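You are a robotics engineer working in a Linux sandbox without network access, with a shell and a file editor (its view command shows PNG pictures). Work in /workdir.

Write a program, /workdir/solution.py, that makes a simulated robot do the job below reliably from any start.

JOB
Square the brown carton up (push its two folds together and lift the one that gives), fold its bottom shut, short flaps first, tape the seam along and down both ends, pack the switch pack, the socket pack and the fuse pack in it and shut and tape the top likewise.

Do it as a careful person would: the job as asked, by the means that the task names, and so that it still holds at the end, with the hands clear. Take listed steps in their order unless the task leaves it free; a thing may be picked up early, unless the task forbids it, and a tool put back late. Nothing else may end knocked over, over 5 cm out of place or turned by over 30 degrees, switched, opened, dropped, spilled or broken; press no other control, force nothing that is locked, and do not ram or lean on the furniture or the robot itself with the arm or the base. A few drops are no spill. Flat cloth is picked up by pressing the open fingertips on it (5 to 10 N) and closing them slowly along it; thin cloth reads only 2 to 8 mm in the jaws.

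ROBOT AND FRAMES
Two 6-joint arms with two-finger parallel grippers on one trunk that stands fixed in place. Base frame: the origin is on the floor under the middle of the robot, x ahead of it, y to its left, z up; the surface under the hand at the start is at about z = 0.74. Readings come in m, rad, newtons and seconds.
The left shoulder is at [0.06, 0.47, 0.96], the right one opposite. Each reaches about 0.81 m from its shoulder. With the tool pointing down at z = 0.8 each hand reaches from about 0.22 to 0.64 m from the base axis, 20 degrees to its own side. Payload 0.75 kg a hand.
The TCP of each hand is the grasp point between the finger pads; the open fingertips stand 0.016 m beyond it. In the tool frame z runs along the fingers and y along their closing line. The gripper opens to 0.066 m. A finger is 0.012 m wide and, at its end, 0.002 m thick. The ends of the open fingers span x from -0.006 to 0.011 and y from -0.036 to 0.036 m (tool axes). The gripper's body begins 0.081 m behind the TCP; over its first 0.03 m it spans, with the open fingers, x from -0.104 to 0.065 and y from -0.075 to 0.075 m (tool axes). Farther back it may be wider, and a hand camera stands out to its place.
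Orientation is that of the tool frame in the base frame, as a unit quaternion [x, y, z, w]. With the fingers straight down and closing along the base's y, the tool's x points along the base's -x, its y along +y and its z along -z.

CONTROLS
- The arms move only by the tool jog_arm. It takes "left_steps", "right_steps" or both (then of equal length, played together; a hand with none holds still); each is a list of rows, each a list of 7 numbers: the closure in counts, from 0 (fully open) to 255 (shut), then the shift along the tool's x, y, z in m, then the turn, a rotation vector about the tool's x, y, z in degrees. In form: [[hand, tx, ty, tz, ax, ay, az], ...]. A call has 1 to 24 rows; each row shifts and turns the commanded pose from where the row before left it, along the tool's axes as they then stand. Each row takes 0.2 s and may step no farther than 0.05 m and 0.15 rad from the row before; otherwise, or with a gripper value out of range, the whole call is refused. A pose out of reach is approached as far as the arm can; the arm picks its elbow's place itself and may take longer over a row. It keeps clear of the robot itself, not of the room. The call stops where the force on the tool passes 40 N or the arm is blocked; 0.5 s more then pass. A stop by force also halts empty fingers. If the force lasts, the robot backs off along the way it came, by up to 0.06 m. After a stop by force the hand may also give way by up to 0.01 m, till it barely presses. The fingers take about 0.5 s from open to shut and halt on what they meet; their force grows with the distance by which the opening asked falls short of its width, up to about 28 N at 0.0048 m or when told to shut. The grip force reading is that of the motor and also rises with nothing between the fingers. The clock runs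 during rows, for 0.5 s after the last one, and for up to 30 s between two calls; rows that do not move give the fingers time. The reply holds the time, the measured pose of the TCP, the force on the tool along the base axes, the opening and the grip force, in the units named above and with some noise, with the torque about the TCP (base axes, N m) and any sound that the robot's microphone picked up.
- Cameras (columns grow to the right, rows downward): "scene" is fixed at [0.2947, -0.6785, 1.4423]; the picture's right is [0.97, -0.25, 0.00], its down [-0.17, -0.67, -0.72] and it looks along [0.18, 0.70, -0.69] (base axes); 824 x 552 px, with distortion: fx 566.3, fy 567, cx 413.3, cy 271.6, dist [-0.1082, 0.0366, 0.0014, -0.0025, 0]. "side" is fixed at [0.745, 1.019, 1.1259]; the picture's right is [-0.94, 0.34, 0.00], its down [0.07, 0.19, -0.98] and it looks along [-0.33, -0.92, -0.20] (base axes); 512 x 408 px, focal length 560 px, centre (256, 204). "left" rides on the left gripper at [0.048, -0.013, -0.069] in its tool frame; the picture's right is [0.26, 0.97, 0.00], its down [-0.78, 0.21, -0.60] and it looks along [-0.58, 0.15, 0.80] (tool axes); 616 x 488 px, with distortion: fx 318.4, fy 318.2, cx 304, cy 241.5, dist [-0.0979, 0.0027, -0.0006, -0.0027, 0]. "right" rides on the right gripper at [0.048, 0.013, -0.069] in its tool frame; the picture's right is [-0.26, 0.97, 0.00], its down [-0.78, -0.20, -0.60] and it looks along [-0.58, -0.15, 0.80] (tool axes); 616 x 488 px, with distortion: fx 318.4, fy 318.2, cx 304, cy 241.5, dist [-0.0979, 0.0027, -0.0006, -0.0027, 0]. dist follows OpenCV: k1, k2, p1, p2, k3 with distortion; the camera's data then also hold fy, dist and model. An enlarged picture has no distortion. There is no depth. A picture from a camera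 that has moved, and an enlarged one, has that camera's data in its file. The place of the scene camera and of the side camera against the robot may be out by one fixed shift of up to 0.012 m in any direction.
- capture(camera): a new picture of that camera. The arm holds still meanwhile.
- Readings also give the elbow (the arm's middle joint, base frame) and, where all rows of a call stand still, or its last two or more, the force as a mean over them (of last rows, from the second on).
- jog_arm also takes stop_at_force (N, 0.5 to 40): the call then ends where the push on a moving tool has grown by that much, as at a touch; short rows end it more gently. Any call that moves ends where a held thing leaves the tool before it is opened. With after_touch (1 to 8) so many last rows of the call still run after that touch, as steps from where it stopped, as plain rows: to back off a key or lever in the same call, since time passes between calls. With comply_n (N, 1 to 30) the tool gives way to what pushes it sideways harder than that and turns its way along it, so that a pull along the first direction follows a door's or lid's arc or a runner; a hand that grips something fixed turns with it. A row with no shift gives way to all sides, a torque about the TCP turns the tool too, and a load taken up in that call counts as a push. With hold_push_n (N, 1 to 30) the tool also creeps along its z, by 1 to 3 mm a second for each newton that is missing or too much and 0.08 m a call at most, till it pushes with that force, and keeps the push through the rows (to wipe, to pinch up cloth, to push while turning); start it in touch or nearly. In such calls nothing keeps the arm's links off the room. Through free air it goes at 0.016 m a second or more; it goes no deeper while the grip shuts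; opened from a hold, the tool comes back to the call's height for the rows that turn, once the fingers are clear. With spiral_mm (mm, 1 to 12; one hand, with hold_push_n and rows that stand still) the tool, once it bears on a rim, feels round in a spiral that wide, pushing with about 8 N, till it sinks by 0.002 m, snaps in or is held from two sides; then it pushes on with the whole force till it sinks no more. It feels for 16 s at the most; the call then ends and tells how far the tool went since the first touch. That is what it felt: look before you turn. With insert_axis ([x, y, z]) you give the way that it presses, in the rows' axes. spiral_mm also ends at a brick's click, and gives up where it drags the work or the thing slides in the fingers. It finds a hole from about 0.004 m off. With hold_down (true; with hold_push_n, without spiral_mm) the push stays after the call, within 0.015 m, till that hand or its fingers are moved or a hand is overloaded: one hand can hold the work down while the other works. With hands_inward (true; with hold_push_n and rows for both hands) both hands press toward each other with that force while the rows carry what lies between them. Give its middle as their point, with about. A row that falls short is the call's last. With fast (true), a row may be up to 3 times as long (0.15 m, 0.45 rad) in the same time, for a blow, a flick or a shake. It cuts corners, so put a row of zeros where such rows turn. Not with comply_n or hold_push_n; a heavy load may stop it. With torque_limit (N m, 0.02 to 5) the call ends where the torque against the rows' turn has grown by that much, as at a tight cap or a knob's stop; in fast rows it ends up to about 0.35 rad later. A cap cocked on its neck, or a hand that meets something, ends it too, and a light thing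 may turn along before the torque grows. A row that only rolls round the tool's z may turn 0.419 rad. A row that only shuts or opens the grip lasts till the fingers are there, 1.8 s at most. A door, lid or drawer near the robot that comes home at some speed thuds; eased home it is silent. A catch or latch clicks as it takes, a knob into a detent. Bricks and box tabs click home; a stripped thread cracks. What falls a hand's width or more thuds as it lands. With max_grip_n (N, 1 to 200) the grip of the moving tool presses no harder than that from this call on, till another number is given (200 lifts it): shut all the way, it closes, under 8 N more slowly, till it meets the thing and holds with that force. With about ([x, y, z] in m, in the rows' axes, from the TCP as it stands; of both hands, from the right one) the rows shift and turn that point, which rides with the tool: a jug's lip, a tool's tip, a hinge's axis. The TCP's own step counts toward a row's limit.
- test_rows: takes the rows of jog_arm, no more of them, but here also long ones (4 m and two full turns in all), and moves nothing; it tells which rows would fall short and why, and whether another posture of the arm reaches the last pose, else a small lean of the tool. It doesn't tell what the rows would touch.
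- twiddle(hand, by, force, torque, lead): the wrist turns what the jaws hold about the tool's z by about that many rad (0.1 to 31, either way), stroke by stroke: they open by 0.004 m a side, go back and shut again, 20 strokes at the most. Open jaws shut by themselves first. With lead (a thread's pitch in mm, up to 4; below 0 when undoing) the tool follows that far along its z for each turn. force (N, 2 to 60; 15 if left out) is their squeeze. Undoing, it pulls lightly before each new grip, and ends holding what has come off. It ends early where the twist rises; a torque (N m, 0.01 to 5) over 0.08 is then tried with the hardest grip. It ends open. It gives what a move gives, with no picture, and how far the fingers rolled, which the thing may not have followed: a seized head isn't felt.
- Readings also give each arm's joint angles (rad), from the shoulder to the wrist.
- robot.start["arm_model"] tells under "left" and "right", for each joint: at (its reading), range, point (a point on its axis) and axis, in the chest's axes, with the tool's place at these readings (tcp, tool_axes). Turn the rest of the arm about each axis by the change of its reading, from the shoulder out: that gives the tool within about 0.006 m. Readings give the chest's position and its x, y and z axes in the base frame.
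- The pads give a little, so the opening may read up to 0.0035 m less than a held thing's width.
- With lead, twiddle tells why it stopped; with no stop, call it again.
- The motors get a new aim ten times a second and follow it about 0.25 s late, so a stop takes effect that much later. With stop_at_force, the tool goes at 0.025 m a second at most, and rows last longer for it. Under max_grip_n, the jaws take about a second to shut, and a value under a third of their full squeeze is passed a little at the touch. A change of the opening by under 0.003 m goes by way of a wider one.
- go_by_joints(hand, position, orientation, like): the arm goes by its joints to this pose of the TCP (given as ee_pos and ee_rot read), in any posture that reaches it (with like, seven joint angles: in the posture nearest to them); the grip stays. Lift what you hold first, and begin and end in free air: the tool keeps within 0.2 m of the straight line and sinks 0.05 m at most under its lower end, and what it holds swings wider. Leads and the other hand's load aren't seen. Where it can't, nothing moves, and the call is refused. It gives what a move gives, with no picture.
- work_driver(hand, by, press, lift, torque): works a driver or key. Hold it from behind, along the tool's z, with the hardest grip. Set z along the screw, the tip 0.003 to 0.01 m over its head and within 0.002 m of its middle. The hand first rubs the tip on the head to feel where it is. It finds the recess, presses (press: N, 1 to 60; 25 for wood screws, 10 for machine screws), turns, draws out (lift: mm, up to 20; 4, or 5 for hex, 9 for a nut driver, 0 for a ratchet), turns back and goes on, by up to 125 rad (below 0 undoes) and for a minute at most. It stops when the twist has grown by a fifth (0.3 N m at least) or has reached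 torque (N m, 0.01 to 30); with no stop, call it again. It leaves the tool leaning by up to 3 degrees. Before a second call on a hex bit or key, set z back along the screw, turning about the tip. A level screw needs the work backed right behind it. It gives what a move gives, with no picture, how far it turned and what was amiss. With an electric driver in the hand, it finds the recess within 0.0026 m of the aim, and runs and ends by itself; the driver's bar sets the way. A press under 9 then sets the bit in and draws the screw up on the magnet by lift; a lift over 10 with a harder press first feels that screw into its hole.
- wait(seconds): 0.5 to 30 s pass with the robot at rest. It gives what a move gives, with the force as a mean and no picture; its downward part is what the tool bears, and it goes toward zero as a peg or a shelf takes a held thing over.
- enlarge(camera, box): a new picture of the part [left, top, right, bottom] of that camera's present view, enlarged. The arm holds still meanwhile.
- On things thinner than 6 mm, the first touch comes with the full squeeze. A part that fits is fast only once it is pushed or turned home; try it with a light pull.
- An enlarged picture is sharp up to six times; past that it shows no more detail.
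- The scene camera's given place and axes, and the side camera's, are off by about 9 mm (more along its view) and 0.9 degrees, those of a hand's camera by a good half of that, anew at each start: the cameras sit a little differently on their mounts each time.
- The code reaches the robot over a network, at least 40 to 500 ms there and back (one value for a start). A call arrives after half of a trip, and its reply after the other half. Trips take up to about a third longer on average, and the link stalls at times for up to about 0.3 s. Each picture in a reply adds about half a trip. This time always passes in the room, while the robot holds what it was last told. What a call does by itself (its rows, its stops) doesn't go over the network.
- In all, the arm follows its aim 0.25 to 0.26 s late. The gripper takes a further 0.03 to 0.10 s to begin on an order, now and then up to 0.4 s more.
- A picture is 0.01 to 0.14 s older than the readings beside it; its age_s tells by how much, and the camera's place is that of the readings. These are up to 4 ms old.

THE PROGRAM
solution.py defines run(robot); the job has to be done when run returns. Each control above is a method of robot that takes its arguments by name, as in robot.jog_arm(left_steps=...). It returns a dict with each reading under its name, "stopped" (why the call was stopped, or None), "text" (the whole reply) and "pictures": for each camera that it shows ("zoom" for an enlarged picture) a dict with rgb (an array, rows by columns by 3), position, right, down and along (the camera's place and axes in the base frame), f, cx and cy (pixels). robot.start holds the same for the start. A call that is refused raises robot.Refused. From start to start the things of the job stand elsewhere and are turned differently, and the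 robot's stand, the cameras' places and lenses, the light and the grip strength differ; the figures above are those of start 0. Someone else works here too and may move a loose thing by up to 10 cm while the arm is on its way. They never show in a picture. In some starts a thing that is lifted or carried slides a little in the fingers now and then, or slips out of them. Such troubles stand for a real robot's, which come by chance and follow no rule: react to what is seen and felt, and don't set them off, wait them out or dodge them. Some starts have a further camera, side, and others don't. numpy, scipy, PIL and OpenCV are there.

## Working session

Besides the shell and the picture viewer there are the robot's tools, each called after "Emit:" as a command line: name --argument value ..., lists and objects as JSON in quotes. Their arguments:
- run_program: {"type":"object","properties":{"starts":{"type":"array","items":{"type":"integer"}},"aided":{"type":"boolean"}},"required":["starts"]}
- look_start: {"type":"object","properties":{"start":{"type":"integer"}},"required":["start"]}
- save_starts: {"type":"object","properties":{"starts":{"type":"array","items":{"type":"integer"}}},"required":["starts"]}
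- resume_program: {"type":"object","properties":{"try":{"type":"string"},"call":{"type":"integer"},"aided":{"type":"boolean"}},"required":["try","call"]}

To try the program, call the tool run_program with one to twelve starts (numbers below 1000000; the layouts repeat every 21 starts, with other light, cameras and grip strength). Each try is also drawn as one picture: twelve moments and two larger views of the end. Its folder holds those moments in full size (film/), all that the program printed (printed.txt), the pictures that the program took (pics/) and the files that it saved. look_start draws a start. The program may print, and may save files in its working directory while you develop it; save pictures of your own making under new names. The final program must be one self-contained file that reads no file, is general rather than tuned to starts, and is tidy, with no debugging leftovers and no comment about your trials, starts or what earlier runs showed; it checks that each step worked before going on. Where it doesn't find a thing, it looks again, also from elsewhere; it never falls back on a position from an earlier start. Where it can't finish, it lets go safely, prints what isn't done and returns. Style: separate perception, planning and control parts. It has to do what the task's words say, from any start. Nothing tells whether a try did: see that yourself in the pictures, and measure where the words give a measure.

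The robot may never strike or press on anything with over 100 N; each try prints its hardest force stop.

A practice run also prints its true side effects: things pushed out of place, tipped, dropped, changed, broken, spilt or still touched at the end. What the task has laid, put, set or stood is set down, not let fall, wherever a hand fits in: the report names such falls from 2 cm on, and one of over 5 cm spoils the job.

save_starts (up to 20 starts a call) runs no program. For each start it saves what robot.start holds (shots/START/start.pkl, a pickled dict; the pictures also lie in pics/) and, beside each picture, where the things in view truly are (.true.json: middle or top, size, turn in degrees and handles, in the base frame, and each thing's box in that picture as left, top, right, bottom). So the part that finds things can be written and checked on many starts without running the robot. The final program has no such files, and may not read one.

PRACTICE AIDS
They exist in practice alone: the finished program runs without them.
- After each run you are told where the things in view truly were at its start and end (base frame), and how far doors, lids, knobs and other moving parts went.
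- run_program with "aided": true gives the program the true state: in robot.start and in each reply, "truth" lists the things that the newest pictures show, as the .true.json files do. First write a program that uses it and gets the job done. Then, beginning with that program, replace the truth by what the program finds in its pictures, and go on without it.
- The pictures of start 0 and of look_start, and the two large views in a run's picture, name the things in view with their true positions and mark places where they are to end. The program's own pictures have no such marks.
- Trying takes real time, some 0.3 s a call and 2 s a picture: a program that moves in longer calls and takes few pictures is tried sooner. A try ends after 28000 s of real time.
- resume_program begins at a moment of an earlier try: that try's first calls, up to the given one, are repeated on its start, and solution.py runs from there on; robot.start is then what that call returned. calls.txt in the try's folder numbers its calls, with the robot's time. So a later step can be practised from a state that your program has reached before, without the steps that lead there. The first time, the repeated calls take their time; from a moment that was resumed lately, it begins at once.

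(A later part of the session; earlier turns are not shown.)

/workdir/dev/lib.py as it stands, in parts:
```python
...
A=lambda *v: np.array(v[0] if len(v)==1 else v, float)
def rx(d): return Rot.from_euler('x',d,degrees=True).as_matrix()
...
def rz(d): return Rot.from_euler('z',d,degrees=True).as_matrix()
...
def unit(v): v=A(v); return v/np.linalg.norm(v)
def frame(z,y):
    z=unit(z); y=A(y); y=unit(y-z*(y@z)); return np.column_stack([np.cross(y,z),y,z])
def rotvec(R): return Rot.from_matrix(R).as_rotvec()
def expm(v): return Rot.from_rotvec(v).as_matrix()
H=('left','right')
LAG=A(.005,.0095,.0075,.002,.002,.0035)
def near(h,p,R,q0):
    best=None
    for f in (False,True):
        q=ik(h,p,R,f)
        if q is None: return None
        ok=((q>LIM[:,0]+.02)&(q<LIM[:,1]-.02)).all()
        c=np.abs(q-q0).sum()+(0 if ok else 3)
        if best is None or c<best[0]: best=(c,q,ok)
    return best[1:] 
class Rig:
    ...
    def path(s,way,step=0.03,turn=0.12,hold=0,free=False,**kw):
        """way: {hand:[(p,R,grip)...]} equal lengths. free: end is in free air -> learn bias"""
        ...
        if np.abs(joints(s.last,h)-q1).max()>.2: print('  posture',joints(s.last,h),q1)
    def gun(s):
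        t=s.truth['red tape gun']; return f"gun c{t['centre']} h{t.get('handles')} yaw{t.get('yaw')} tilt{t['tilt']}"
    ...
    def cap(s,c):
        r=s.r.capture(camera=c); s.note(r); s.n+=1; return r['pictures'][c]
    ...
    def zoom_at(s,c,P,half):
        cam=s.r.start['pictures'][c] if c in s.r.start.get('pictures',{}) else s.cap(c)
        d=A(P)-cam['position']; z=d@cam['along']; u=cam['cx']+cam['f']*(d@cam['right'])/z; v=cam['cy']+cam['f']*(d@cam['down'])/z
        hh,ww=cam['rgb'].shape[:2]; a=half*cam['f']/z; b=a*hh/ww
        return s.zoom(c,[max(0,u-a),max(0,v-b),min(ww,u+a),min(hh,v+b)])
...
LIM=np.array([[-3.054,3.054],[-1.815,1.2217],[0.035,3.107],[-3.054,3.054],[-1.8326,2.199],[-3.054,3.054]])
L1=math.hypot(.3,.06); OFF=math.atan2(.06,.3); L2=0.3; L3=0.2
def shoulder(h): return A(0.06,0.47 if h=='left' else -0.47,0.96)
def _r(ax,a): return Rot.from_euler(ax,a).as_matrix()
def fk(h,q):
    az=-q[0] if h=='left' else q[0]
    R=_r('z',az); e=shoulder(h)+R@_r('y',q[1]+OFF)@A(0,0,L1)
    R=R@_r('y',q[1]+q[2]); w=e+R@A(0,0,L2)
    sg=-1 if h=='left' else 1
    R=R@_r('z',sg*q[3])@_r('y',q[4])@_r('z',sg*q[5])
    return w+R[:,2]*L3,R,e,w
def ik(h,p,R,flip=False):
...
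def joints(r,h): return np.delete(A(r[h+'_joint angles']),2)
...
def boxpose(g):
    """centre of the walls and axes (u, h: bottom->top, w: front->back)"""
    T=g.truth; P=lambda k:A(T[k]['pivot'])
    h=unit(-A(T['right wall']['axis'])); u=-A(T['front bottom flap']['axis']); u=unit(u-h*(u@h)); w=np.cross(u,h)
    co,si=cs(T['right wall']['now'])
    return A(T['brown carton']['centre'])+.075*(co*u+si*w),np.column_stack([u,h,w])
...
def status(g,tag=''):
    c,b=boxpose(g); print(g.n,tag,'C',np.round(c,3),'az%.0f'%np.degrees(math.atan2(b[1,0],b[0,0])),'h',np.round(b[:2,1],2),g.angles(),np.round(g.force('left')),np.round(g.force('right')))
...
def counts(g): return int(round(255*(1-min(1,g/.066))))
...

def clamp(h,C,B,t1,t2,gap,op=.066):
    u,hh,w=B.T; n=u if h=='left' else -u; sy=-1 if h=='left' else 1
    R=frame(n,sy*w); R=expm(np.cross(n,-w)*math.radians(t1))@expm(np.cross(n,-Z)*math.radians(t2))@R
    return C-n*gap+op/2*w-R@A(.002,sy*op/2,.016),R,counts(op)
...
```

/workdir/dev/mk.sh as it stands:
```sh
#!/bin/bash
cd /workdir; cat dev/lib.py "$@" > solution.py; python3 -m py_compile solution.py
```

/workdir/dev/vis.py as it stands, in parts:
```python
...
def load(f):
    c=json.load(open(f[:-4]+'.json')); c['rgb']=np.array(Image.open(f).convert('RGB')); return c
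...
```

View /workdir/v/a.png

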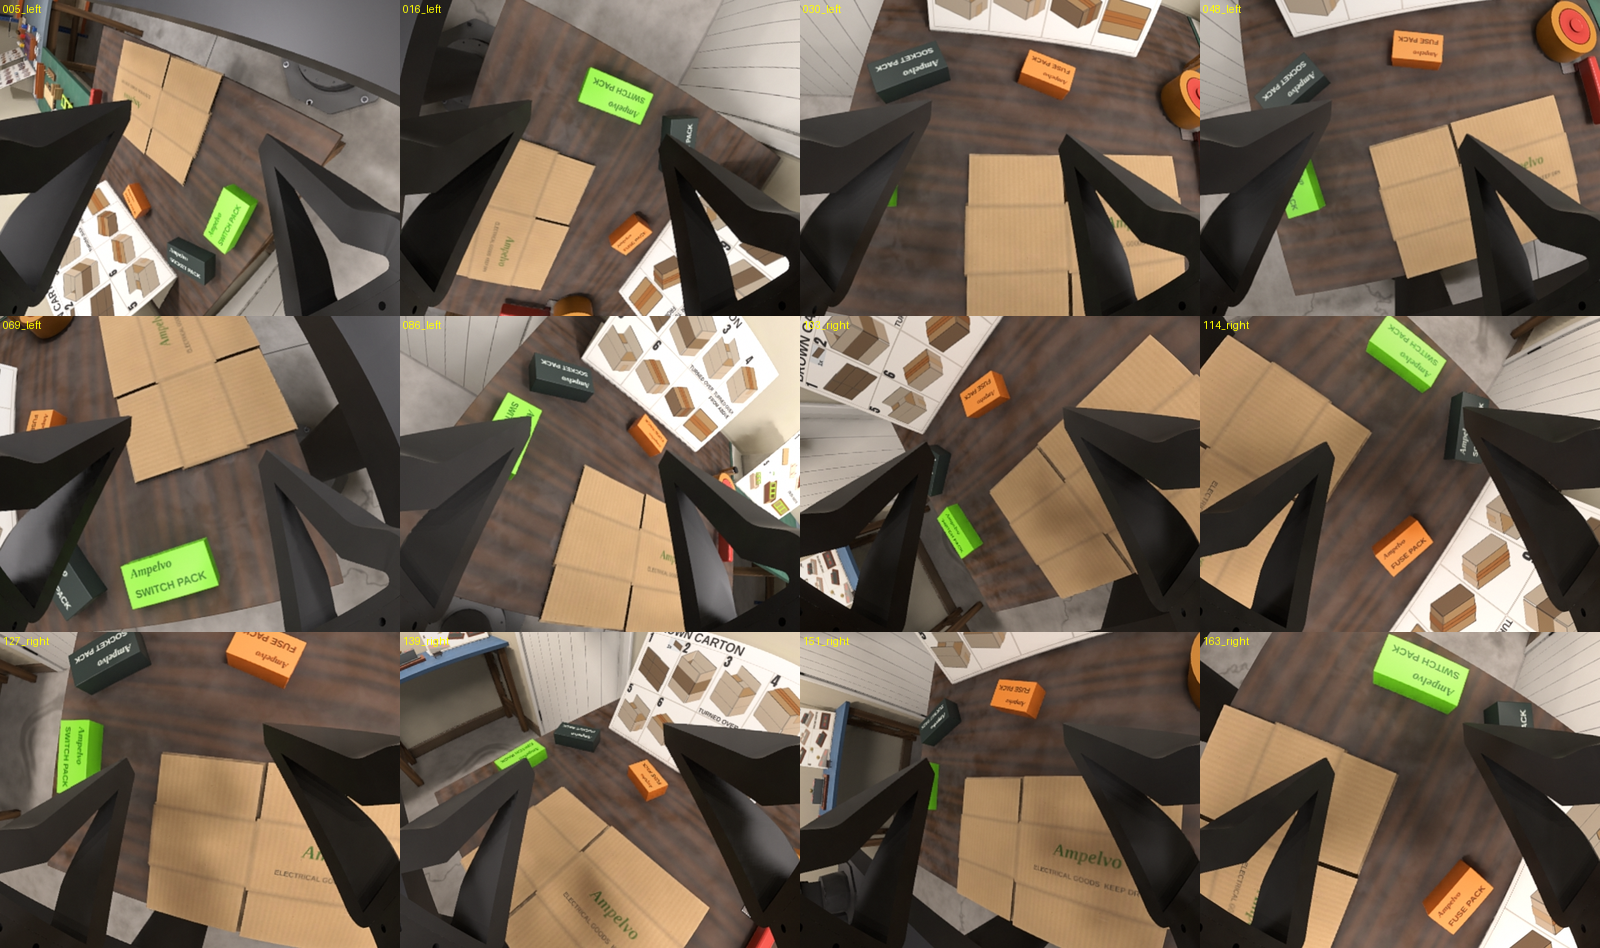

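```bash
cd /workdir; cat > dev/calfit.py <<'EOF'
import sys,glob,pickle,cv2,json
exec(open('/workdir/dev/lib.py').read())
from scipy.optimize import least_squares
from scipy import ndimage as ndi
sys.path.insert(0,'/workdir/dev'); from vis import load
run=sys.argv[1]
data,arm=pickle.load(open(f'/workdir/runs/{run}/cal.pkl','rb'))
fs=[f for f in sorted(glob.glob(f'/workdir/runs/{run}/pics/*.png')) if '000_' not in f]
T={}
for d in data:
    for t in d[3]: T[t['name']]=t
def proj(c,R,p,P):
    d=(P-p)@R; z=np.maximum(d[:,2],.02); x=d[:,0]/z; y=d[:,1]/z
    k1,k2,p1,p2,k3=c['dist']; r=np.minimum(x*x+y*y,2.5); s=1+k1*r+k2*r*r
    return np.stack([c['cx']+c['f']*(x*s+2*p1*x*y+p2*(r+2*x*x)),c['cy']+c['fy']*(y*s+p1*(r+2*y*y)+2*p2*x*y)],-1)
def hullpts(c,Rb,size,p,step):
    V=np.array([[i,j,k] for i in(-.5,.5) for j in(-.5,.5) for k in(-.5,.5)])*size@Rb.T+c
    a=unit(c-p); e1=unit(np.cross(a,[1,.1,0])); e2=np.cross(a,e1); d=V-p
    idx=cv2.convexHull(np.stack([d@e1/(d@a),d@e2/(d@a)],-1).astype('f4'),returnPoints=False)[:,0]
    o=[]
    for i,j in zip(idx,np.roll(idx,1)):
        n=max(1,int(np.linalg.norm(V[i]-V[j])/step)); o+=[V[i]+(V[j]-V[i])*(k+.5)/n for k in range(n)]
    return np.array(o)
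ct=T['brown carton']; Rb=rz(ct['yaw']); cc=A(ct['centre'])+Rb@A(.075,0,0); cc[2]=.7465
objs=[('c',cc,Rb,A(.370,.251,.008),.01)]+[(k,A(T[n]['centre']),rz(T[n]['yaw']),A(T[n]['size']),.006) for k,n in(('g','switch pack'),('o','fuse pack'))]
FM={}
for h in H:
    ims=np.array([load(f)['rgb'].max(2) for f in fs if h in f]); FM[h]=ndi.binary_dilation(np.percentile(ims,70,axis=0)<85,iterations=7)
    FM[h]=ndi.binary_opening(FM[h],iterations=9)|False
out=[]; tiles=[]
for f,(h,rd,cam,tr,sg) in zip(fs,data):
    c=load(f); hsv=cv2.cvtColor(cv2.GaussianBlur(c['rgb'],(3,3),0),cv2.COLOR_RGB2HSV).astype(int); Hh,S,V=hsv.transpose(2,0,1)
    M={'g':(Hh>35)&(Hh<60)&(S>110)&(V>70),'o':(Hh<16)&(Hh>5)&(S>150)&(V>90),'c':(Hh>=13)&(Hh<25)&(S>70)&(S<170)&(V>125)}
    D={}
    for k,m in M.items():
        m=ndi.binary_opening(m,iterations=1); m=ndi.binary_fill_holes(ndi.binary_closing(np.pad(m,6,mode='edge'),iterations=4))[6:-6,6:-6]
        l,n=ndi.label(m); 
        if n: sz=ndi.sum(m,l,range(1,n+1)); m=np.isin(l,1+np.where(sz>(2500 if k=='c' else .3*sz.max()))[0])
        D[k]=ndi.gaussian_filter(np.where(m,.5-ndi.distance_transform_edt(m),ndi.distance_transform_edt(~m)-.5),1) if m.sum()>150 else None
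    R0=np.column_stack([c['right'],c['down'],c['along']]); p0=A(c['position']); x=np.zeros(6)
    for sc,wp in ((25,300),(10,300),(4,100),(1.5,30),(1,30)):
        R=expm(x[:3])@R0; p=p0+x[3:]; sel=[]
        for k,cc_,Rb_,sz,st in objs:
            if D[k] is None: continue
            P=hullpts(cc_,Rb_,sz,p,st); uv=proj(c,R,p,P); ok=(uv[:,0]>4)&(uv[:,0]<611)&(uv[:,1]>4)&(uv[:,1]<483)
            ui=np.clip(uv,0,[615,487]).astype(int); ok&=~FM[h][ui[:,1],ui[:,0]]; sel.append((k,P[ok]))
        def res(x):
            R=expm(x[:3])@R0; p=p0+x[3:]
            return np.concatenate([ndi.map_coordinates(D[k],proj(c,R,p,P)[:,::-1].T,order=1,mode='nearest') for k,P in sel]+[x[3:]*wp])
        s=least_squares(res,x,loss='cauchy',f_scale=sc,diff_step=None,x_scale=[1,1,1,.3,.3,.3],max_nfev=30); x=s.x
    r=res(x)[:-3]; good=(np.abs(r)<1.5).mean() if len(r) else 0; cov=np.linalg.pinv(s.jac.T@s.jac); sd=np.sqrt(np.diag(cov))
    R=expm(x[:3])@R0; p=p0+x[3:]
    pe,Re=A(rd[h+'_ee_pos']),Rot.from_quat(rd[h+'_ee_rot']).as_matrix()
    tcp=p+expm(x[:3])@(pe-p0)
    print(h[0],np.round(np.degrees(joints(rd,h))).astype(int),'n',len(r),'ok%.2f'%good,'sd%.1f'%(sd[3:].max()*1000),'rot(tool)',np.round(np.degrees(Re.T@x[:3]),1),'tcp',np.round((tcp-pe)*1000))
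    out.append((h,joints(rd,h),pe,Re,p0,R0,p,R,len(r),good,cov,sg))
pickle.dump(out,open(f'/workdir/runs/{run}/fit.pkl','wb'))
EOF
python3 dev/calfit.py 034_start19
```

```text
l [ 25 -15 131  61  62  -1] n 225 ok0.80 sd1.8 rot(tool) [-5.1  1.   1.3] tcp [-14.   4. -19.]
l [ 79  30  71 -58  95 -70] n 120 ok0.78 sd3.7 rot(tool) [-3.1  3.6 -3.1] tcp [ 0.  0. 16.]
l [  83    3  134 -101   63  -43] n 143 ok0.77 sd3.4 rot(tool) [-4.4  4.3  1.3] tcp [-18. -19.   6.]
l [ 50  33  48  -8 111 -32] n 191 ok0.84 sd2.0 rot(tool) [-5.8  2.1 -3.3] tcp [-5.  4. -4.]
l [  79   20   87  -71   59 -117] n 184 ok0.39 sd6.8 rot(tool) [-16.4  -4.1 -20.5] tcp [126. 105.  82.]
l [  49   19   85  -30   44 -125] n 189 ok0.78 sd1.3 rot(tool) [1.9 3.6 2.7] tcp [-9. -5.  3.]
l [ 66  -7 135 -71  43 -26] n 219 ok0.72 sd1.4 rot(tool) [-4.4  1.7  2.4] tcp [ -3. -11.   4.]
l [  64   34   71  -47   59 -106] n 114 ok0.89 sd1.8 rot(tool) [0.6 4.3 1.6] tcp [-4. -8. 10.]
l [ 62   1 120 -69  52 -47] n 116 ok0.80 sd1.9 rot(tool) [-3.4  4.1  1.9] tcp [ -6. -15.   6.]
l [ 65  41  48  -7 101  17] n 202 ok0.85 sd1.1 rot(tool) [-6.7 -2.4 -2.3] tcp [-3.  2. -4.]
l [ 29   0 109  61  34 107] n 215 ok0.80 sd1.4 rot(tool) [-0.7 -2.5  3.6] tcp [-18.  -4. -18.]
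l [ 30  -1 145 151  43  24] n 190 ok0.70 sd1.6 rot(tool) [-5.1 -1.   2.5] tcp [-22. -17.  -8.]
l [ 57  37  49 158 -68  33] n 181 ok0.83 sd1.5 rot(tool) [3.1 2.7 1.2] tcp [  1. -10.  10.]
l [ 75  17 108 108 -50  82] n 168 ok0.79 sd1.3 rot(tool) [-1.   5.1  2.5] tcp [-12. -17.   7.]
l [ 28  12 109  77  57  17] n 200 ok0.72 sd1.4 rot(tool) [-5.3 -0.   1.3] tcp [-17.  -1. -18.]
l [ 53  14 100  48  26  64] n 181 ok0.79 sd1.2 rot(tool) [-2.3 -1.5  3.7] tcp [-16.  -1. -11.]
l [ 65  41  61 128 -76  88] n 85 ok0.85 sd1.6 rot(tool) [-1.5  4.3  0.2] tcp [  2. -16.  14.]
l [ 69   0 105 131 -36  46] n 211 ok0.79 sd1.8 rot(tool) [0.5 2.8 3.2] tcp [ -9. -11.   6.]
l [ 35  16 104  65  48  54] n 161 ok0.68 sd1.1 rot(tool) [-3.9 -2.3  2.4] tcp [-16.   3. -13.]
l [ 51  29  54 -23 105 -64] n 169 ok0.86 sd2.1 rot(tool) [-3.6  4.2 -3.1] tcp [-3.  3. -0.]
l [ 27  -7 121  54  66  -2] n 207 ok0.78 sd1.7 rot(tool) [-5.1  0.9  1.1] tcp [-13.   6. -18.]
l [47  6 90 23 51 95] n 166 ok0.81 sd2.4 rot(tool) [-0.4 -3.8  2.5] tcp [ -8.   4. -11.]
l [ 46 -14 128 140 -34 121] n 221 ok0.73 sd1.4 rot(tool) [-3.   1.3  3.2] tcp [ -1. -11.   4.]
l [ 71  10 113 111 -60 136] n 142 ok0.63 sd2.4 rot(tool) [-5.7  2.5  0.5] tcp [ -9. -15.   9.]
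l [ 72 -23 145  87 -48 140] n 162 ok0.83 sd2.3 rot(tool) [-4.   1.8  4.1] tcp [-20. -26.  11.]
l [ 48  -5 130  75  -1 113] n 171 ok0.74 sd2.0 rot(tool) [-1.6 -1.   3.8] tcp [-12. -11.  -4.]
r [30 12 93 36 73 17] n 157 ok0.78 sd2.3 rot(tool) [-2.1  3.7  2.2] tcp [18. -3. 13.]
r [  2  -8 119  67  89  21] n 198 ok0.91 sd2.4 rot(tool) [-2.6  1.4  0.9] tcp [ 6. -4. 14.]
r [ 47   0 112 -43  37 -74] n 199 ok0.86 sd1.2 rot(tool) [-3.6 -0.6  2.4] tcp [-2. -3.  2.]
r [ 52 -27 134 -59  34 -86] n 145 ok0.94 sd3.0 rot(tool) [-1.7 -1.5  3.9] tcp [  2. -18. -10.]
r [  30   27   80 -129  -52  -81] n 117 ok0.87 sd3.3 rot(tool) [-2.4  1.3  1.6] tcp [10. -1.  7.]
r [  67    4  122 -127   25  -71] n 135 ok0.79 sd2.1 rot(tool) [-3.7 -1.6  1.8] tcp [ 8. -5. -2.]
r [  37   44   43 -148  -80 -113] n 158 ok0.85 sd1.4 rot(tool) [-2.   0.7  1.8] tcp [13.  3. 11.]
r [  51   15   75 -164  -95 -149] n 196 ok0.79 sd2.1 rot(tool) [-3.4  0.1  0.5] tcp [13.  5.  9.]
r [ 13  -3 127 -93 -35 -65] n 190 ok0.86 sd3.4 rot(tool) [-1.2  1.1  3.4] tcp [ 18. -11.   1.]
r [  47   20   76 -144  -69 -126] n 186 ok0.82 sd2.1 rot(tool) [-2.1 -0.3  2.4] tcp [13. 10.  9.]
r [  50   23   88  -22   35 -141] n 148 ok0.70 sd1.3 rot(tool) [-0.7 -2.7  2.6] tcp [  1. -10.   1.]
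r [  35   -1  143   -2  -30 -156] n 112 ok0.96 sd3.5 rot(tool) [-2.3 -0.4  3.9] tcp [  4. -17.  -7.]
r [  57   49   26  -23   73 -155] n 139 ok0.73 sd2.3 rot(tool) [ 0.7 -2.5  1. ] tcp [-2. -7. -4.]
r [  74   20   78  -54   73 -116] n 185 ok0.73 sd2.0 rot(tool) [-1.4 -2.   1.6] tcp [ -7. -13. -11.]
r [  32  -16  139  -46  -26 -158] n 155 ok0.87 sd2.5 rot(tool) [-3.2 -2.6  2.2] tcp [ 6. -6.  5.]
r [  64    6   97 -172  -31  -79] n 175 ok0.76 sd3.1 rot(tool) [-3.2 -0.4  1.5] tcp [-0. -1. -5.]
r [ 84   8 105 -61  84 -43] n 196 ok0.78 sd2.0 rot(tool) [-4.4  0.2  0.6] tcp [-4. -3. -3.]
r [ 86  29  97 -84  74 -63] n 109 ok0.87 sd1.7 rot(tool) [-3.1 -2.   3.3] tcp [ 10. -21.   0.]
r [  21   -1  125 -102  -20  -58] n 148 ok0.86 sd2.5 rot(tool) [-1.7  1.1  3.5] tcp [ 11. -11.   3.]
r [ 38  12  91  12  71 -32] n 145 ok0.83 sd2.7 rot(tool) [-2.6  0.3  2.3] tcp [-2.  6.  9.]
r [ 62  10  78 -28  90 -46] n 186 ok0.83 sd2.6 rot(tool) [-2.7 -0.7  1.2] tcp [-7. -3. -6.]
r [ 54 -18 136 -79  23 -58] n 184 ok0.80 sd1.8 rot(tool) [-3.7 -0.2  2.6] tcp [ 3. -6.  3.]
r [  41   47   47 -148  -74  -99] n 177 ok0.69 sd1.2 rot(tool) [-1.7 -0.7  1.8] tcp [ 9.  7. 13.]
r [  28   12  100 -128  -35  -46] n 160 ok0.82 sd2.2 rot(tool) [-0.3  1.5  3.4] tcp [ 16. -10.   5.]
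r [ 51  21  83 -16  71 -33] n 143 ok0.83 sd1.1 rot(tool) [-2.8  0.9  2.1] tcp [-6.  3.  3.]
r [42  2 91 25 74 51] n 184 ok0.79 sd2.1 rot(tool) [-0.8  3.   1.5] tcp [ 8. -6.  9.]
```

```bash
cd /workdir; python3 dev/calfit.py 034_start8 | awk '{print $0}' | grep -c ok0.[6-9]; cat > dev/calmod.py <<'EOF'
import sys,pickle
exec(open('/workdir/dev/lib.py').read())
from scipy.optimize import least_squares
def chain(h,q):
    sg=-1 if h=='left' else 1; s=shoulder(h); ax=[];pt=[]
    R=_r('z',sg*q[0]); ax+=[sg*Z,R[:,1]]; pt+=[s,s]
    e=s+R@_r('y',q[1]+OFF)@A(0,0,L1); ax.append(R[:,1]); pt.append(e)
    R=R@_r('y',q[1]+q[2]); w=e+R@A(0,0,L2); ax.append(sg*R[:,2]); pt.append(w)
    R=R@_r('z',sg*q[3]); ax.append(R[:,1]); pt.append(w)
    R=R@_r('y',q[4]); ax.append(sg*R[:,2]); pt.append(w); R=R@_r('z',sg*q[5])
    ms=[(1,.8,s+.68*(e-s)),(2,.32,e+.35*(w-e)),(3,.41,e+.85*(w-e)),(4,.12,w+.04*R[:,2]),(5,.6,w+.1*R[:,2]-.01*R[:,0])]
    tau=A([sum(np.cross(c-pt[j],-9.81*m*Z)@ax[j] for k,m,c in ms if k>=j) for j in range(6)])
    return ax,pt,tau
for run in sys.argv[1:]:
  D=pickle.load(open(f'/workdir/runs/{run}/fit.pkl','rb'))
  for h in H:
    d=[x for x in D if x[0]==h and x[9]>.6 and x[8]>80]; taus=[chain(h,x[1])[2] for x in d]
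    for name,use in (('offs',[0]),('offs+flex',[0,1]),('offs+gsign',[0,2]),('offs+dir',[0,3]),('offs+flex+gsign',[0,1,2]),('all',[0,1,2,3])):
        def res(x,raw=False):
            X=np.zeros((4,6)); X[use]=x[6:].reshape(-1,6); o=[]
            for (hh,q,pe,Re,p0,R0,p,R,n,good,cov,sg),tau in zip(d,taus):
                dq=X[0]+X[1]*tau+X[2]*np.tanh(tau/.05)+X[3]*sg
                p1,R1=fk(h,q+dq)[:2]; pn,Rn=fk(h,q)[:2]
                Rc=R1@expm(x[:3])@Rn.T@R0; pc=p1+R1@(Rn.T@(p0-pn)+x[3:6])
                e=np.r_[rotvec(R@Rc.T),p-pc]
                o.append(e if raw else np.linalg.solve(np.linalg.cholesky(cov+np.diag([.002**2]*3+[.0007**2]*3)),e))
            return np.array(o) if raw else np.concatenate(o+[x[:3]/.01,x[3:6]/.004,x[6:]/.05])
        s=least_squares(res,np.zeros(6+6*len(use)),loss='soft_l1'); e=res(s.x,True)
        print(run,h,len(d),name,'rms deg %.2f mm %.1f'%(np.degrees(np.median(np.linalg.norm(e[:,:3],axis=1))),1000*np.median(np.linalg.norm(e[:,3:],axis=1))),'cost %.0f'%s.cost)
        if name in('offs','all'): print('   mount',np.round(np.degrees(s.x[:3]),1),np.round(s.x[3:6]*1000,1)); print(np.round(np.degrees(s.x[6:].reshape(-1,6)),2))
EOF
python3 dev/calmod.py 034_start19 034_start8
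```

```text
51
034_start19 left 25 offs rms deg 0.94 mm 6.5 cost 143
   mount [ 0.2 -0.2 -0.1] [-2.   1.1  1.2]
[[ 1.74 -0.06  0.21 -5.44  0.67  2.48]]
034_start19 left 25 offs+flex rms deg 1.02 mm 6.6 cost 139
034_start19 left 25 offs+gsign rms deg 0.95 mm 6.1 cost 142
034_start19 left 25 offs+dir rms deg 0.96 mm 6.4 cost 139
034_start19 left 25 offs+flex+gsign rms deg 1.02 mm 6.6 cost 138
034_start19 left 25 all rms deg 1.00 mm 6.4 cost 135
   mount [ 0.2 -0.3 -0.1] [-2.   1.3  1.1]
[[ 1.73  0.13  0.21 -5.43  0.71  2.48]
 [ 0.   -0.04 -0.08  0.09  0.04  0.4 ]
 [ 0.    0.13  0.21 -0.05 -0.07 -0.28]
 [ 0.07  0.01  0.03  0.01 -0.03  0.02]]
034_start19 right 26 offs rms deg 1.20 mm 8.6 cost 193
   mount [-0.1 -0.3  0. ] [-1.1  0.3 -3.7]
[[-1.09  0.16 -0.27  2.56  1.51  0.09]]
034_start19 right 26 offs+flex rms deg 1.11 mm 8.9 cost 187
034_start19 right 26 offs+gsign rms deg 1.12 mm 8.8 cost 188
034_start19 right 26 offs+dir rms deg 1.16 mm 8.6 cost 191
034_start19 right 26 offs+flex+gsign rms deg 1.10 mm 8.8 cost 184
034_start19 right 26 all rms deg 1.12 mm 8.8 cost 183
   mount [-0.1 -0.4  0. ] [-0.1 -0.1 -4.6]
[[-1.09  0.37 -0.51  2.61  1.56  0.03]
 [ 0.   -0.05  0.17 -0.23  0.18  0.42]
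 [-0.    0.37 -0.51 -0.03 -0.16 -0.37]
 [-0.02 -0.06 -0.03  0.02  0.01 -0.06]]
034_start8 left 25 offs rms deg 0.52 mm 3.1 cost 82
   mount [-0.7  0.   0.1] [-0.8 -8.8 -2.9]
[[ 0.11  0.57 -0.6  -1.41  1.57  0.4 ]]
034_start8 left 25 offs+flex rms deg 0.47 mm 3.3 cost 76
034_start8 left 25 offs+gsign rms deg 0.49 mm 3.0 cost 81
034_start8 left 25 offs+dir rms deg 0.45 mm 3.2 cost 77
034_start8 left 25 offs+flex+gsign rms deg 0.47 mm 3.3 cost 76
034_start8 left 25 all rms deg 0.41 mm 3.1 cost 73
   mount [-0.8  0.   0.1] [ 0.  -9.2 -3.8]
[[ 0.06  0.57 -0.57 -1.34  1.6   0.37]
 [-0.   -0.05  0.1  -0.37 -0.14  0.24]
 [-0.    0.57 -0.57  0.11  0.01 -0.05]
 [-0.05 -0.03 -0.02 -0.05  0.02  0.01]]
034_start8 right 26 offs rms deg 1.34 mm 9.8 cost 182
   mount [ 0.1 -0.2  0. ] [ 0.1 -1.6  7.9]
[[ 0.2   0.32 -0.28  0.1  -0.27  0.38]]
034_start8 right 26 offs+flex rms deg 1.30 mm 9.7 cost 179
034_start8 right 26 offs+gsign rms deg 1.37 mm 9.8 cost 180
034_start8 right 26 offs+dir rms deg 1.37 mm 9.7 cost 178
034_start8 right 26 offs+flex+gsign rms deg 1.30 mm 9.7 cost 178
034_start8 right 26 all rms deg 1.34 mm 9.8 cost 175
   mount [ 0.1 -0.2  0. ] [ 0.  -1.7  7.9]
[[ 0.2   0.03  0.04  0.11 -0.27  0.37]
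 [ 0.    0.04 -0.09 -0.06 -0.05  0.57]
 [-0.    0.03  0.04 -0.04  0.02 -0.2 ]
 [ 0.01  0.03  0.04  0.04 -0.08 -0.09]]
```

```bash
cd /workdir; sed -i 's|\[x\[:3\]/.01,x\[3:6\]/.004,x\[6:\]/.05\]|[x[:3]/.1,x[3:6]/.02,x[6:]/.05]|' dev/calmod.py; python3 dev/calmod.py 034_start19 034_start8
```

```text
034_start19 left 25 offs rms deg 0.94 mm 6.4 cost 143
   mount [ 0.2 -0.2 -2.3] [-2.5 -0.6  1.3]
[[ 1.74 -0.08  0.22 -5.44  0.67  0.32]]
034_start19 left 25 offs+flex rms deg 1.02 mm 6.6 cost 138
034_start19 left 25 offs+gsign rms deg 0.94 mm 6.1 cost 142
034_start19 left 25 offs+dir rms deg 0.95 mm 6.3 cost 138
034_start19 left 25 offs+flex+gsign rms deg 1.02 mm 6.5 cost 137
034_start19 left 25 all rms deg 0.99 mm 6.4 cost 134
   mount [ 0.2 -0.3 -2.3] [-2.5 -0.4  1.2]
[[ 1.73  0.12  0.22 -5.43  0.71  0.29]
 [ 0.   -0.04 -0.08  0.11  0.05  0.41]
 [ 0.    0.12  0.22 -0.06 -0.07 -0.28]
 [ 0.07  0.01  0.03  0.01 -0.02  0.02]]
034_start19 right 26 offs rms deg 1.20 mm 8.6 cost 193
   mount [-0.1 -0.3  0.5] [-1.3  0.7 -3.8]
[[-1.09  0.18 -0.28  2.56  1.51 -0.43]]
034_start19 right 26 offs+flex rms deg 1.10 mm 8.8 cost 186
034_start19 right 26 offs+gsign rms deg 1.12 mm 8.7 cost 187
034_start19 right 26 offs+dir rms deg 1.16 mm 8.6 cost 190
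034_start19 right 26 offs+flex+gsign rms deg 1.09 mm 8.7 cost 184
034_start19 right 26 all rms deg 1.12 mm 8.7 cost 182
   mount [-0.1 -0.4  0.2] [-0.1  0.1 -4.7]
[[-1.09  0.39 -0.52  2.61  1.56 -0.19]
 [ 0.   -0.05  0.17 -0.24  0.16  0.43]
 [-0.    0.39 -0.52 -0.04 -0.16 -0.37]
 [-0.03 -0.06 -0.03  0.02  0.01 -0.06]]
034_start8 left 25 offs rms deg 0.52 mm 3.1 cost 80
   mount [-0.7  0.  -0.1] [-0.8 -8.9 -2.9]
[[ 0.11  0.59 -0.61 -1.41  1.57  0.28]]
034_start8 left 25 offs+flex rms deg 0.47 mm 3.3 cost 74
034_start8 left 25 offs+gsign rms deg 0.49 mm 3.0 cost 79
034_start8 left 25 offs+dir rms deg 0.44 mm 3.1 cost 75
034_start8 left 25 offs+flex+gsign rms deg 0.47 mm 3.3 cost 73
034_start8 left 25 all rms deg 0.41 mm 3.1 cost 71
   mount [-0.8  0.   0.3] [ 0.2 -9.1 -4. ]
[[ 0.06  0.59 -0.59 -1.33  1.6   0.58]
 [ 0.   -0.05  0.11 -0.38 -0.15  0.23]
 [ 0.    0.59 -0.59  0.11  0.01 -0.05]
 [-0.05 -0.03 -0.02 -0.05  0.02  0.01]]
034_start8 right 26 offs rms deg 1.34 mm 9.8 cost 181
   mount [ 0.1 -0.2  0.2] [ 0.  -1.4  8. ]
[[ 0.2   0.31 -0.28  0.11 -0.27  0.18]]
034_start8 right 26 offs+flex rms deg 1.30 mm 9.7 cost 177
034_start8 right 26 offs+gsign rms deg 1.37 mm 9.7 cost 179
034_start8 right 26 offs+dir rms deg 1.37 mm 9.7 cost 176
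034_start8 right 26 offs+flex+gsign rms deg 1.30 mm 9.7 cost 177
034_start8 right 26 all rms deg 1.34 mm 9.8 cost 174
   mount [ 0.1 -0.2  0.2] [-0.  -1.6  8. ]
[[ 0.2   0.02  0.04  0.11 -0.27  0.2 ]
 [-0.    0.04 -0.09 -0.06 -0.05  0.57]
 [ 0.    0.02  0.04 -0.04  0.02 -0.2 ]
 [ 0.01  0.03  0.04  0.04 -0.08 -0.09]]
```

```bash
cd /workdir; cat > dev/calba.py <<'EOF'
import sys,glob,pickle,cv2,json,time
exec(open('/workdir/dev/lib.py').read())
from scipy.optimize import least_squares
from scipy import ndimage as ndi, sparse
sys.path.insert(0,'/workdir/dev'); from vis import load
run=sys.argv[1]
data,arm=pickle.load(open(f'/workdir/runs/{run}/cal.pkl','rb'))
fs=[f for f in sorted(glob.glob(f'/workdir/runs/{run}/pics/*.png')) if '000_' not in f]
C=[load(f) for f in fs]; FM={}
for h in H:
    ims=np.array([c['rgb'].max(2) for c,f in zip(C,fs) if h in f]); m=ndi.binary_opening(np.percentile(ims,75,axis=0)<85,iterations=2); FM[h]=ndi.binary_dilation(m,iterations=8)
sift=cv2.SIFT_create(1500,contrastThreshold=.015); F=[]
for c,d in zip(C,data):
    k,de=sift.detectAndCompute(cv2.cvtColor(c['rgb'],cv2.COLOR_RGB2GRAY),(~FM[d[0]]).astype('u1'))
    uv=np.array([p.pt for p in k]); K=np.array([[c['f'],0,c['cx']],[0,c['fy'],c['cy']],[0,0,1]])
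    x=cv2.undistortPointsIter(uv[:,None],K,A(c['dist']),None,None,(3,30,1e-8))[:,0]
    de=np.sqrt(de/de.sum(1,keepdims=True)); F.append((np.c_[x,np.ones(len(x))],de,uv))
M=[]
for i in range(len(C)):
    for j in range(i):
        S=F[i][1]@F[j][1].T; b=S.argmax(1); s=np.sort(S,1)[:,-2:]; d=np.sqrt(np.maximum(2-2*s,1e-9))
        ok=(d[:,1]<.75*d[:,0])&(S.argmax(0)[b]==np.arange(len(b)))
        a=np.where(ok)[0]; b=b[ok]
        if len(a)<15: continue
        E,inl=cv2.findEssentialMat(F[i][0][a,:2],F[j][0][b,:2],np.eye(3),cv2.RANSAC,.999,1.2/318)
        if inl is None or inl.sum()<15: continue
        inl=inl[:,0]>0; M.append((i,j,F[i][0][a[inl]],F[j][0][b[inl]]))
print(len(M),'pairs',sum(len(m[2]) for m in M),'matches', np.median([len(f[0]) for f in F]))
pickle.dump((M,[(d[0],joints(d[1],d[0]),np.column_stack([c['right'],c['down'],c['along']]),A(c['position']),d[4]) for c,d in zip(C,data)]),open(f'/workdir/runs/{run}/match.pkl','wb'))
EOF
cat > dev/calba2.py <<'EOF'
import sys,pickle
src=open('/workdir/dev/calmod.py').read(); exec(src[:src.index('for run in')])
run=sys.argv[1]; M,V=pickle.load(open(f'/workdir/runs/{run}/match.pkl','rb'))
rng=np.random.default_rng(0); I=[];J=[];Xa=[];Xb=[]
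for i,j,a,b in M:
    k=rng.permutation(len(a))[:25]; I+=[i]*len(k); J+=[j]*len(k); Xa.append(a[k]); Xb.append(b[k])
I=np.array(I);J=np.array(J);Xa=np.vstack(Xa);Xb=np.vstack(Xb)
taus=[chain(v[0],v[1])[2] for v in V]; nom=[fk(v[0],v[1])[:2] for v in V]
def epi(Rs,ps):
    a=np.einsum('nij,nj->ni',Rs[I],Xa); b=np.einsum('nij,nj->ni',Rs[J],Xb); t=ps[J]-ps[I]
    ta=np.cross(t,a); tb=np.cross(t,b)
    la=np.einsum('nji,nj->ni',Rs[J],ta)[:,:2]; lb=np.einsum('nji,nj->ni',Rs[I],tb)[:,:2]
    return 318*(ta*b).sum(1)/np.sqrt((la**2).sum(1)+(lb**2).sum(1))
def cams(x,use):
    Rs=[];ps=[]; x=x.reshape(2,-1)
    for (h,q,R0,p0,sg),tau,(pn,Rn) in zip(V,taus,nom):
        y=x[H.index(h)]; X=np.zeros((6,6)); X[use]=y[6:].reshape(-1,6)
        p1,R1=fk(h,q+X[0]+X[1]*tau+X[2]*np.tanh(tau/.02)+X[3]*sg+X[4]*np.sin(q)+X[5]*np.cos(q))[:2]
        Rs.append(R1@expm(y[:3])@Rn.T@R0); ps.append(p1+R1@(Rn.T@(p0-pn)+y[3:6]))
    return np.array(Rs),np.array(ps)
x0=np.zeros(24)
for name,use in (('offs',[0]),('offs+flex',[0,1]),('offs+gsign',[0,2]),('offs+dir',[0,3]),('offs+harm',[0,4,5]),('all',[0,1,2,3])):
    pr=np.tile(np.r_[[.02]*3,[.008]*3,[.05]*6*len(use)],2)
    x=np.zeros((2,6+6*len(use))); x[:,:12]=x0.reshape(2,12); x=x.ravel()
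    for sc in ((10,2) if name=='offs' else (1.5,)):
        s=least_squares(lambda x:np.r_[epi(*cams(x,use)),x/pr],x,loss='cauchy',f_scale=sc,x_scale=pr,max_nfev=15); x=s.x
    if name=='offs': x0=x
    print(name,'median px %.2f'%np.median(np.abs(epi(*cams(x,use)))))
    if name in('offs','all'):
        for y in x.reshape(2,-1): print('   mount',np.round(np.degrees(y[:3]),1),np.round(y[3:6]*1000,1)); print(np.round(np.degrees(y[6:].reshape(-1,6)),2))
EOF
time python3 dev/calba.py 034_start19; time python3 dev/calba2.py 034_start19
```

```text
1200 pairs 72656 matches 950.5
offs median px 0.31
   mount [ 0.2 -0.5  2.4] [ 2.7  1.9 -2.4]
[[ 1.86  0.52 -0.01 -5.21  0.76  5.37]]
   mount [-0.3 -0.1  0.4] [-2.3  0.2 -4.5]
[[-0.81  0.15  0.02  2.5   1.51 -0.22]]
offs+flex median px 0.29
offs+gsign median px 0.31
offs+dir median px 0.29
offs+harm median px 0.27
all median px 0.28
   mount [ 0.2 -0.4  0.7] [ 1.7  0.6 -1.8]
[[ 1.94  0.38 -0.07 -5.19  0.77  3.62]
 [ 0.   -0.02  0.    0.16  0.08 -2.59]
 [-0.    0.38 -0.07 -0.01  0.01  0.08]
 [-0.    0.01  0.01 -0.01  0.02 -0.  ]]
   mount [-0.3 -0.1 -0.2] [-2.2 -0.1 -4.7]
[[-0.9   0.02  0.15  2.52  1.5   0.31]
 [ 0.    0.02 -0.05  0.   -0.11  0.23]
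 [ 0.    0.02  0.15 -0.    0.04  0.03]
 [ 0.02 -0.    0.   -0.01  0.   -0.01]]
real	2m10.923s
user	3m25.076s
sys	0m2.397s

real	0m39.201s
user	0m46.533s
sys	0m1.073s
```

```bash
cd /workdir
python3 - <<'EOF'
s=open('/workdir/dev/lib.py').read()
a=s.index('def near('); b=s.index('    def gun(s):')
new='''OFFS={'left':np.radians([1.8,.25,.05,-5.3,.72,2.7]),'right':np.radians([-.95,.15,-.05,2.52,1.5,-.2])}
def wrap(q): return (q+math.pi)%(2*math.pi)-math.pi
def solve(h,p,R,flip):
    q=ik(h,p,R,flip)
    return None if q is None else wrap(q-OFFS[h])
def inlim(q,m=.02): return bool(((q>LIM[:,0]+m)&(q<LIM[:,1]-m)).all())
def near(h,p,R,q0):
    best=None
    for f in (False,True):
        q=solve(h,p,R,f)
        if q is None: return None
        c=np.abs(q-q0).sum()
        if best is None or c<best[0]: best=(c,q,inlim(q))
    return best[1:] 
def tfk(h,q): return fk(h,q+OFFS[h])[:2]
class Rig:
    def __init__(s,robot):
        s.r=robot; s.last=robot.start; s.truth={}; s.note(robot.start)
        s.cmd={}; s.aim={}; s.q={}; s.sgn={h:np.zeros(6) for h in H}
        for h in H: s.sync(h)
        s.grip={h:255 if s.last[h+'_finger_force']>10 else int(round(255*(1-min(1,s.last[h+'_grip_width']/0.066)))) for h in H}
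        s.n=0
    def read(s,h): return A(s.last[h+'_ee_pos']),Rot.from_quat(s.last[h+'_ee_rot']).as_matrix()
    def meas(s,h):
        q=joints(s.last,h); return q
    def sync(s,h):
        s.cmd[h]=s.read(h); s.q[h]=s.meas(h); s.aim[h]=s.pose(h); s.sgn[h]=np.zeros(6)
    def note(s,r):
        if 'left_ee_pos' in r: s.last=r
        t=r.get('truth')
        if t:
            for x in (t['things'] if isinstance(t,dict) else t): s.truth[x['name'].replace('brown carton ','')]=x
    def pose(s,h): return tfk(h,s.meas(h))
    def force(s,h): return A(s.last[h+'_contact_force'])
    def path(s,way,step=0.03,turn=0.12,hold=0,free=False,**kw):
        aims={h:[] for h in way}
        cur={h:s.aim[h]+(s.grip[h],) for h in way}
        for k in range(len(next(iter(way.values())))):
            n=1; tg={}
            for h in way:
                w=way[h][k]; p0,R0,g0=cur[h]
                p=p0 if w[0] is None else A(w[0]); R=R0 if len(w)<2 or w[1] is None else w[1]; g=g0 if len(w)<3 or w[2] is None else w[2]
                tg[h]=(p,R,g)
                n=max(n,math.ceil(np.linalg.norm(p-p0)/step-1e-9),math.ceil(np.linalg.norm(rotvec(R0.T@R))/turn-1e-9))
            for h in way:
                p0,R0,g0=cur[h]; p,R,g=tg[h]; rv=rotvec(R0.T@R)
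                for i in range(1,n+1): aims[h].append((p0+(p-p0)*i/n,R0@expm(rv*i/n),g))
                cur[h]=tg[h]
        Q={}
        for h in way:
            q0=s.q[h]; Q[h]=[]; warned=False
            for p,R,g in aims[h]:
                qa=near(h,p,R,q0)
                if qa is None or not qa[1] or np.abs(qa[0]-q0).max()>1.2:
                    if not warned: print('  UNREACH',h,p,None if qa is None else np.round(np.degrees(qa[0])),np.round(np.degrees(q0)))
                    warned=True
                else: q0=qa[0]
                Q[h].append((q0,g))
        return s.play(Q,hold,free,**kw)
    def play(s,Q,hold=0,free=False,**kw):
        rows={}; cmds={}; sg={}
        for h in Q:
            Q[h]+=[Q[h][-1]]*hold
            q0=s.q[h]; sn=s.sgn[h].copy(); pc,Rc=s.cmd[h]; rows[h]=[]; cmds[h]=[]; sg[h]=[]
            for q,g in Q[h]:
                sn=np.clip(sn+(q-q0)/.0007,-1,1); q0=q
                p1,R1=fk(h,q+LAG*sn)[:2]
                d=Rc.T@(p1-pc); v=rotvec(Rc.T@R1); d*=min(1,.049/max(1e-9,np.linalg.norm(d))); v*=min(1,.149/max(1e-9,np.linalg.norm(v)))
                rows[h].append([int(g)]+list(map(float,d))+list(map(float,np.degrees(v))))
                pc,Rc=pc+Rc@d,Rc@expm(v); cmds[h].append((pc,Rc)); sg[h].append(sn)
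        N=len(next(iter(rows.values())))
        for a in range(0,N,24):
            r=s.r.jog_arm(**{h+'_steps':rows[h][a:a+24] for h in Q},**kw); s.note(r); s.n+=1
            i=min(N,a+24)-1
            for h in Q:
                s.cmd[h]=cmds[h][i]; s.q[h],s.grip[h]=Q[h][i]; s.aim[h]=tfk(h,s.q[h]); s.sgn[h]=sg[h][i]
            if r['stopped']:
                print('  STOP',r['stopped'])
                for h in H: s.sync(h)
                return r
        for h in Q:
            if ('hold_push_n' in kw and 'hands_inward' not in kw) or 'comply_n' in kw: s.sync(h)
            if free: s.settle(h)
        return r
    def settle(s,h,tol=.004):
        e=s.pose(h)[0]-s.aim[h][0]; er=np.linalg.norm(rotvec(s.pose(h)[1].T@s.aim[h][1]))
        if np.linalg.norm(e)>tol or er>.025:
            q=s.q[h]; p,R=fk(h,q+LAG*np.clip((q-s.meas(h))/.003,-1,1))[:2]
            try: r=s.r.go_by_joints(hand=h,position=list(map(float,p)),orientation=list(map(float,Rot.from_matrix(R).as_quat())),like=list(map(float,np.insert(q,2,0))))
            except s.r.Refused as x: print('  refused',x); s.sync(h); return
            s.note(r); s.n+=1; s.cmd[h]=(p,R); print('  settle',h,np.round(e*1000),np.round((s.pose(h)[0]-s.aim[h][0])*1000))
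    def jline(s,tg,**kw):
        """tg: {hand:(q,grip)}"""
        n=1
        for h,(q,g) in tg.items():
            L=[fk(h,s.q[h]+(q-s.q[h])*k/20) for k in range(21)]
            n=max(n,math.ceil(20*max(max(np.linalg.norm(a[0]-b[0])/.04,np.linalg.norm(rotvec(a[1].T@b[1]))/.125) for a,b in zip(L,L[1:]))),math.ceil(np.abs(q-s.q[h]).max()/.15))
        return s.play({h:[(s.q[h]+(q-s.q[h])*(i+1)/n,s.grip[h] if g is None else g) for i in range(n)] for h,(q,g) in tg.items()},**kw)
    def jmove(s,h,p,R,flip=False,g=None,**kw):
        q1=solve(h,p,R,flip); q0=s.q[h]
        if not inlim(q1): print('  LIMIT',h,np.round(np.degrees(q1)))
        if q1[4]*q0[4]<0:
            m=(q0+q1)/2; m[4]=np.sign(q0[4])*.25; s.jline({h:(m.copy(),g)}); m[4]*=-1; s.jline({h:(m,g)})
        s.jline({h:(q1,g)},**kw)
        if np.abs(joints(s.last,h)-q1).max()>.2: print('  posture',joints(s.last,h),q1)
'''
s=s[:a]+new+s[b:]
open('/workdir/dev/lib.py','w').write(s)
EOF
cat > dev/t2.py <<'EOF'
exec(open('/workdir/dev/lib.py').read())
C=A(.38,-.09,.866)
for az in (-45,-55,-65):
  B=rz(az)@rx(-90)
  for h in H:
    print(az,h,[np.round(np.degrees(solve(h,*clamp(h,C,B,0,t,.115)[:2],False))).astype(int).tolist() for t in (0,15,30,45)])
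EOF
python3 dev/t2.py; python3 - <<'EOF'
exec(open('/workdir/dev/lib.py').read())
import pickle
d=pickle.load(open('/workdir/runs/034_start19/cal.pkl','rb'))[0]
for x in d[::9]:
    h=x[0]; p,R=fk(h,joints(x[1],h))[:2]; print(np.round((p-A(x[1][h+'_ee_pos']))*1000,1),np.round(np.degrees(rotvec(R.T@Rot.from_quat(x[1][h+'_ee_rot']).as_matrix())),2))
EOF
```

```text
-45 left [[73, 40, 121, -143, 73, -12], [73, 31, 122, -137, 51, -19], [71, 24, 118, -121, 30, -38], [69, 22, 110, -65, 18, -94]]
-45 right [[16, 72, 44, 73, 115, 61], [16, 63, 50, 60, 108, 58], [18, 55, 57, 49, 100, 57], [21, 47, 62, 38, 91, 59]]
-55 left [[64, 39, 125, -164, 74, -6], [64, 29, 126, -162, 50, -8], [63, 22, 122, -154, 24, -16], [62, 20, 113, -64, 6, -107]]
-55 right [[13, 60, 69, 72, 106, 48], [14, 52, 73, 62, 97, 50], [16, 45, 76, 52, 88, 53], [20, 39, 79, 41, 80, 60]]
-65 left [[53, 39, 125, 175, 74, 0], [54, 29, 126, 173, 50, 2], [54, 22, 122, 167, 24, 10], [55, 20, 113, 74, 5, 103]]
-65 right [[11, 52, 88, 76, 98, 39], [12, 44, 91, 67, 88, 43], [14, 37, 92, 57, 78, 50], [18, 31, 93, 45, 70, 60]]
[ 0.3 -0.7 -0. ] [ 0.01 -0.03 -0.05]
[ 0.4 -0.2 -1.3] [-0.02 -0.21 -0.05]
[ 0.3 -0.3 -0.1] [ 0.08 -0.05  0.06]
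[0.3 0.4 0.9] [ 0.02 -0.08  0.21]
[ 0.1  0.9 -0.8] [-0.06 -0.06  0.07]
[ 0.7 -0.2 -0.7] [-0.03 -0.08 -0.01]
```

```bash
cd /workdir; python3 - <<'EOF'
s=open('/workdir/dev/lib.py').read()
s=s.replace("""        q=joints(s.last,h); return q
""","""        q=joints(s.last,h); k=ik(h,*s.read(h),q[4]<0)
        return k if k is not None and np.abs(k-q).max()<.015 else q
""")
a=s.index('def clamp(')
s=s[:a]+'''def clamp(h,sy,C,B,t1,t2,gap,op=.066):
    u,hh,w=B.T; n=u if h=='left' else -u
    R=frame(n,sy*w); R=expm(np.cross(n,-w)*math.radians(t1))@expm(np.cross(n,-Z)*math.radians(t2))@R
    return C-n*gap+op/2*w-R@A(.002,sy*op/2,.016),R,counts(op)
def errs(g): return [np.round((g.pose(h)[0]-g.aim[h][0])*1000) for h in H]
def dense(poses,turn=.1,step=.03):
    o=[poses[0][:2]]
    for a,b in zip(poses,poses[1:]):
        rv=rotvec(a[1].T@b[1]); n=max(1,math.ceil(np.linalg.norm(rv)/turn),math.ceil(np.linalg.norm(b[0]-a[0])/step))
        o+=[(a[0]+(b[0]-a[0])*i/n,a[1]@expm(rv*i/n)) for i in range(1,n+1)]
    return o
def margin(h,poses,flip):
    q=solve(h,*poses[0][:2],flip); m=1; Q=[]
    if q is None: return -9,Q
    for p,R in dense(poses):
        qa=near(h,p,R,q)
        if qa is None: return -5,Q
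        m=min(m,(qa[0]-LIM[:,0]).min(),(LIM[:,1]-qa[0]).min(),.6-np.abs(qa[0]-q).max(),.4); q=qa[0]; Q.append(q)
    return m,Q
def choose(h,variants,q0):
    o=[]
    for k,poses in variants.items():
        for f in (False,True):
            m,Q=margin(h,poses,f); o.append((m-(.02*np.abs(Q[0]-q0).sum() if Q else 0),m,k,f))
    o.sort(key=lambda x:-x[0]); print('  choose',h,[(round(x[1],2),x[2],x[3]) for x in o[:3]]); return o[0][2:]
def approach(g,h,pose,flip,via=1.08):
    p,R=g.aim[h]
    g.jmove(h,pose[0],pose[1],flip,g=pose[2] if len(pose)>2 else None,free=True)
'''
open('/workdir/dev/lib.py','w').write(s)
EOF
cat > dev/e20.py <<'EOF'
def run(robot):
    g=Rig(robot); g.cap('scene'); status(g)
    C,B=boxpose(g); u=B[:,0]; C0=C; C=C+.01*Z
    C1=A(.38,-.09,C[2]+.11); Bs=[expm(-u*math.radians(f))@B for f in (30,60,90)]
    B2=rz(-45-np.degrees(math.atan2(u[1],u[0])))@Bs[-1]; C2=A(.38,-.09,.74+.126); G=.1135
    K=[[(C+.14*Z,B,20,0,.16)],[(C,B,20,0,.13)],[(C,B,20,0,G)],[(C+.04*Z,B,15,0,G),(C1,B,0,0,G)],[(C1,b,0,0,G) for b in Bs],[(C2+.04*Z,B2,0,30,G)],[(C2-.002*Z,B2,0,30,G)],[(C2,B2,0,30,.135)],[(C2+.12*Z,B2,0,35,.14)]]
    SY={}
    for h in H:
        SY[h],f=choose(h,{sy:[clamp(h,sy,*k) for ks in K for k in ks] for sy in(1,-1)},g.q[h])
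        approach(g,h,clamp(h,SY[h],*K[0][0]),f)
    def go(keys,**kw):
        g.path({h:[clamp(h,SY[h],*k) for k in keys] for h in H},**kw); status(g); print('    ',errs(g))
    hi=dict(hands_inward=True,hold_push_n=3)
    go(K[1],free=True); go(K[2],step=.008); go(K[2],hold=8,**hi)
    go(K[3],**hi); go(K[4],**hi); go(K[5],**hi); go(K[6],step=.008,**hi); go(K[7],step=.01); go(K[8],free=True)
    g.zoom_at('scene',C+.05*Z,.28)
EOF
dev/mk.sh dev/e20.py
```

```text
(no output)
```

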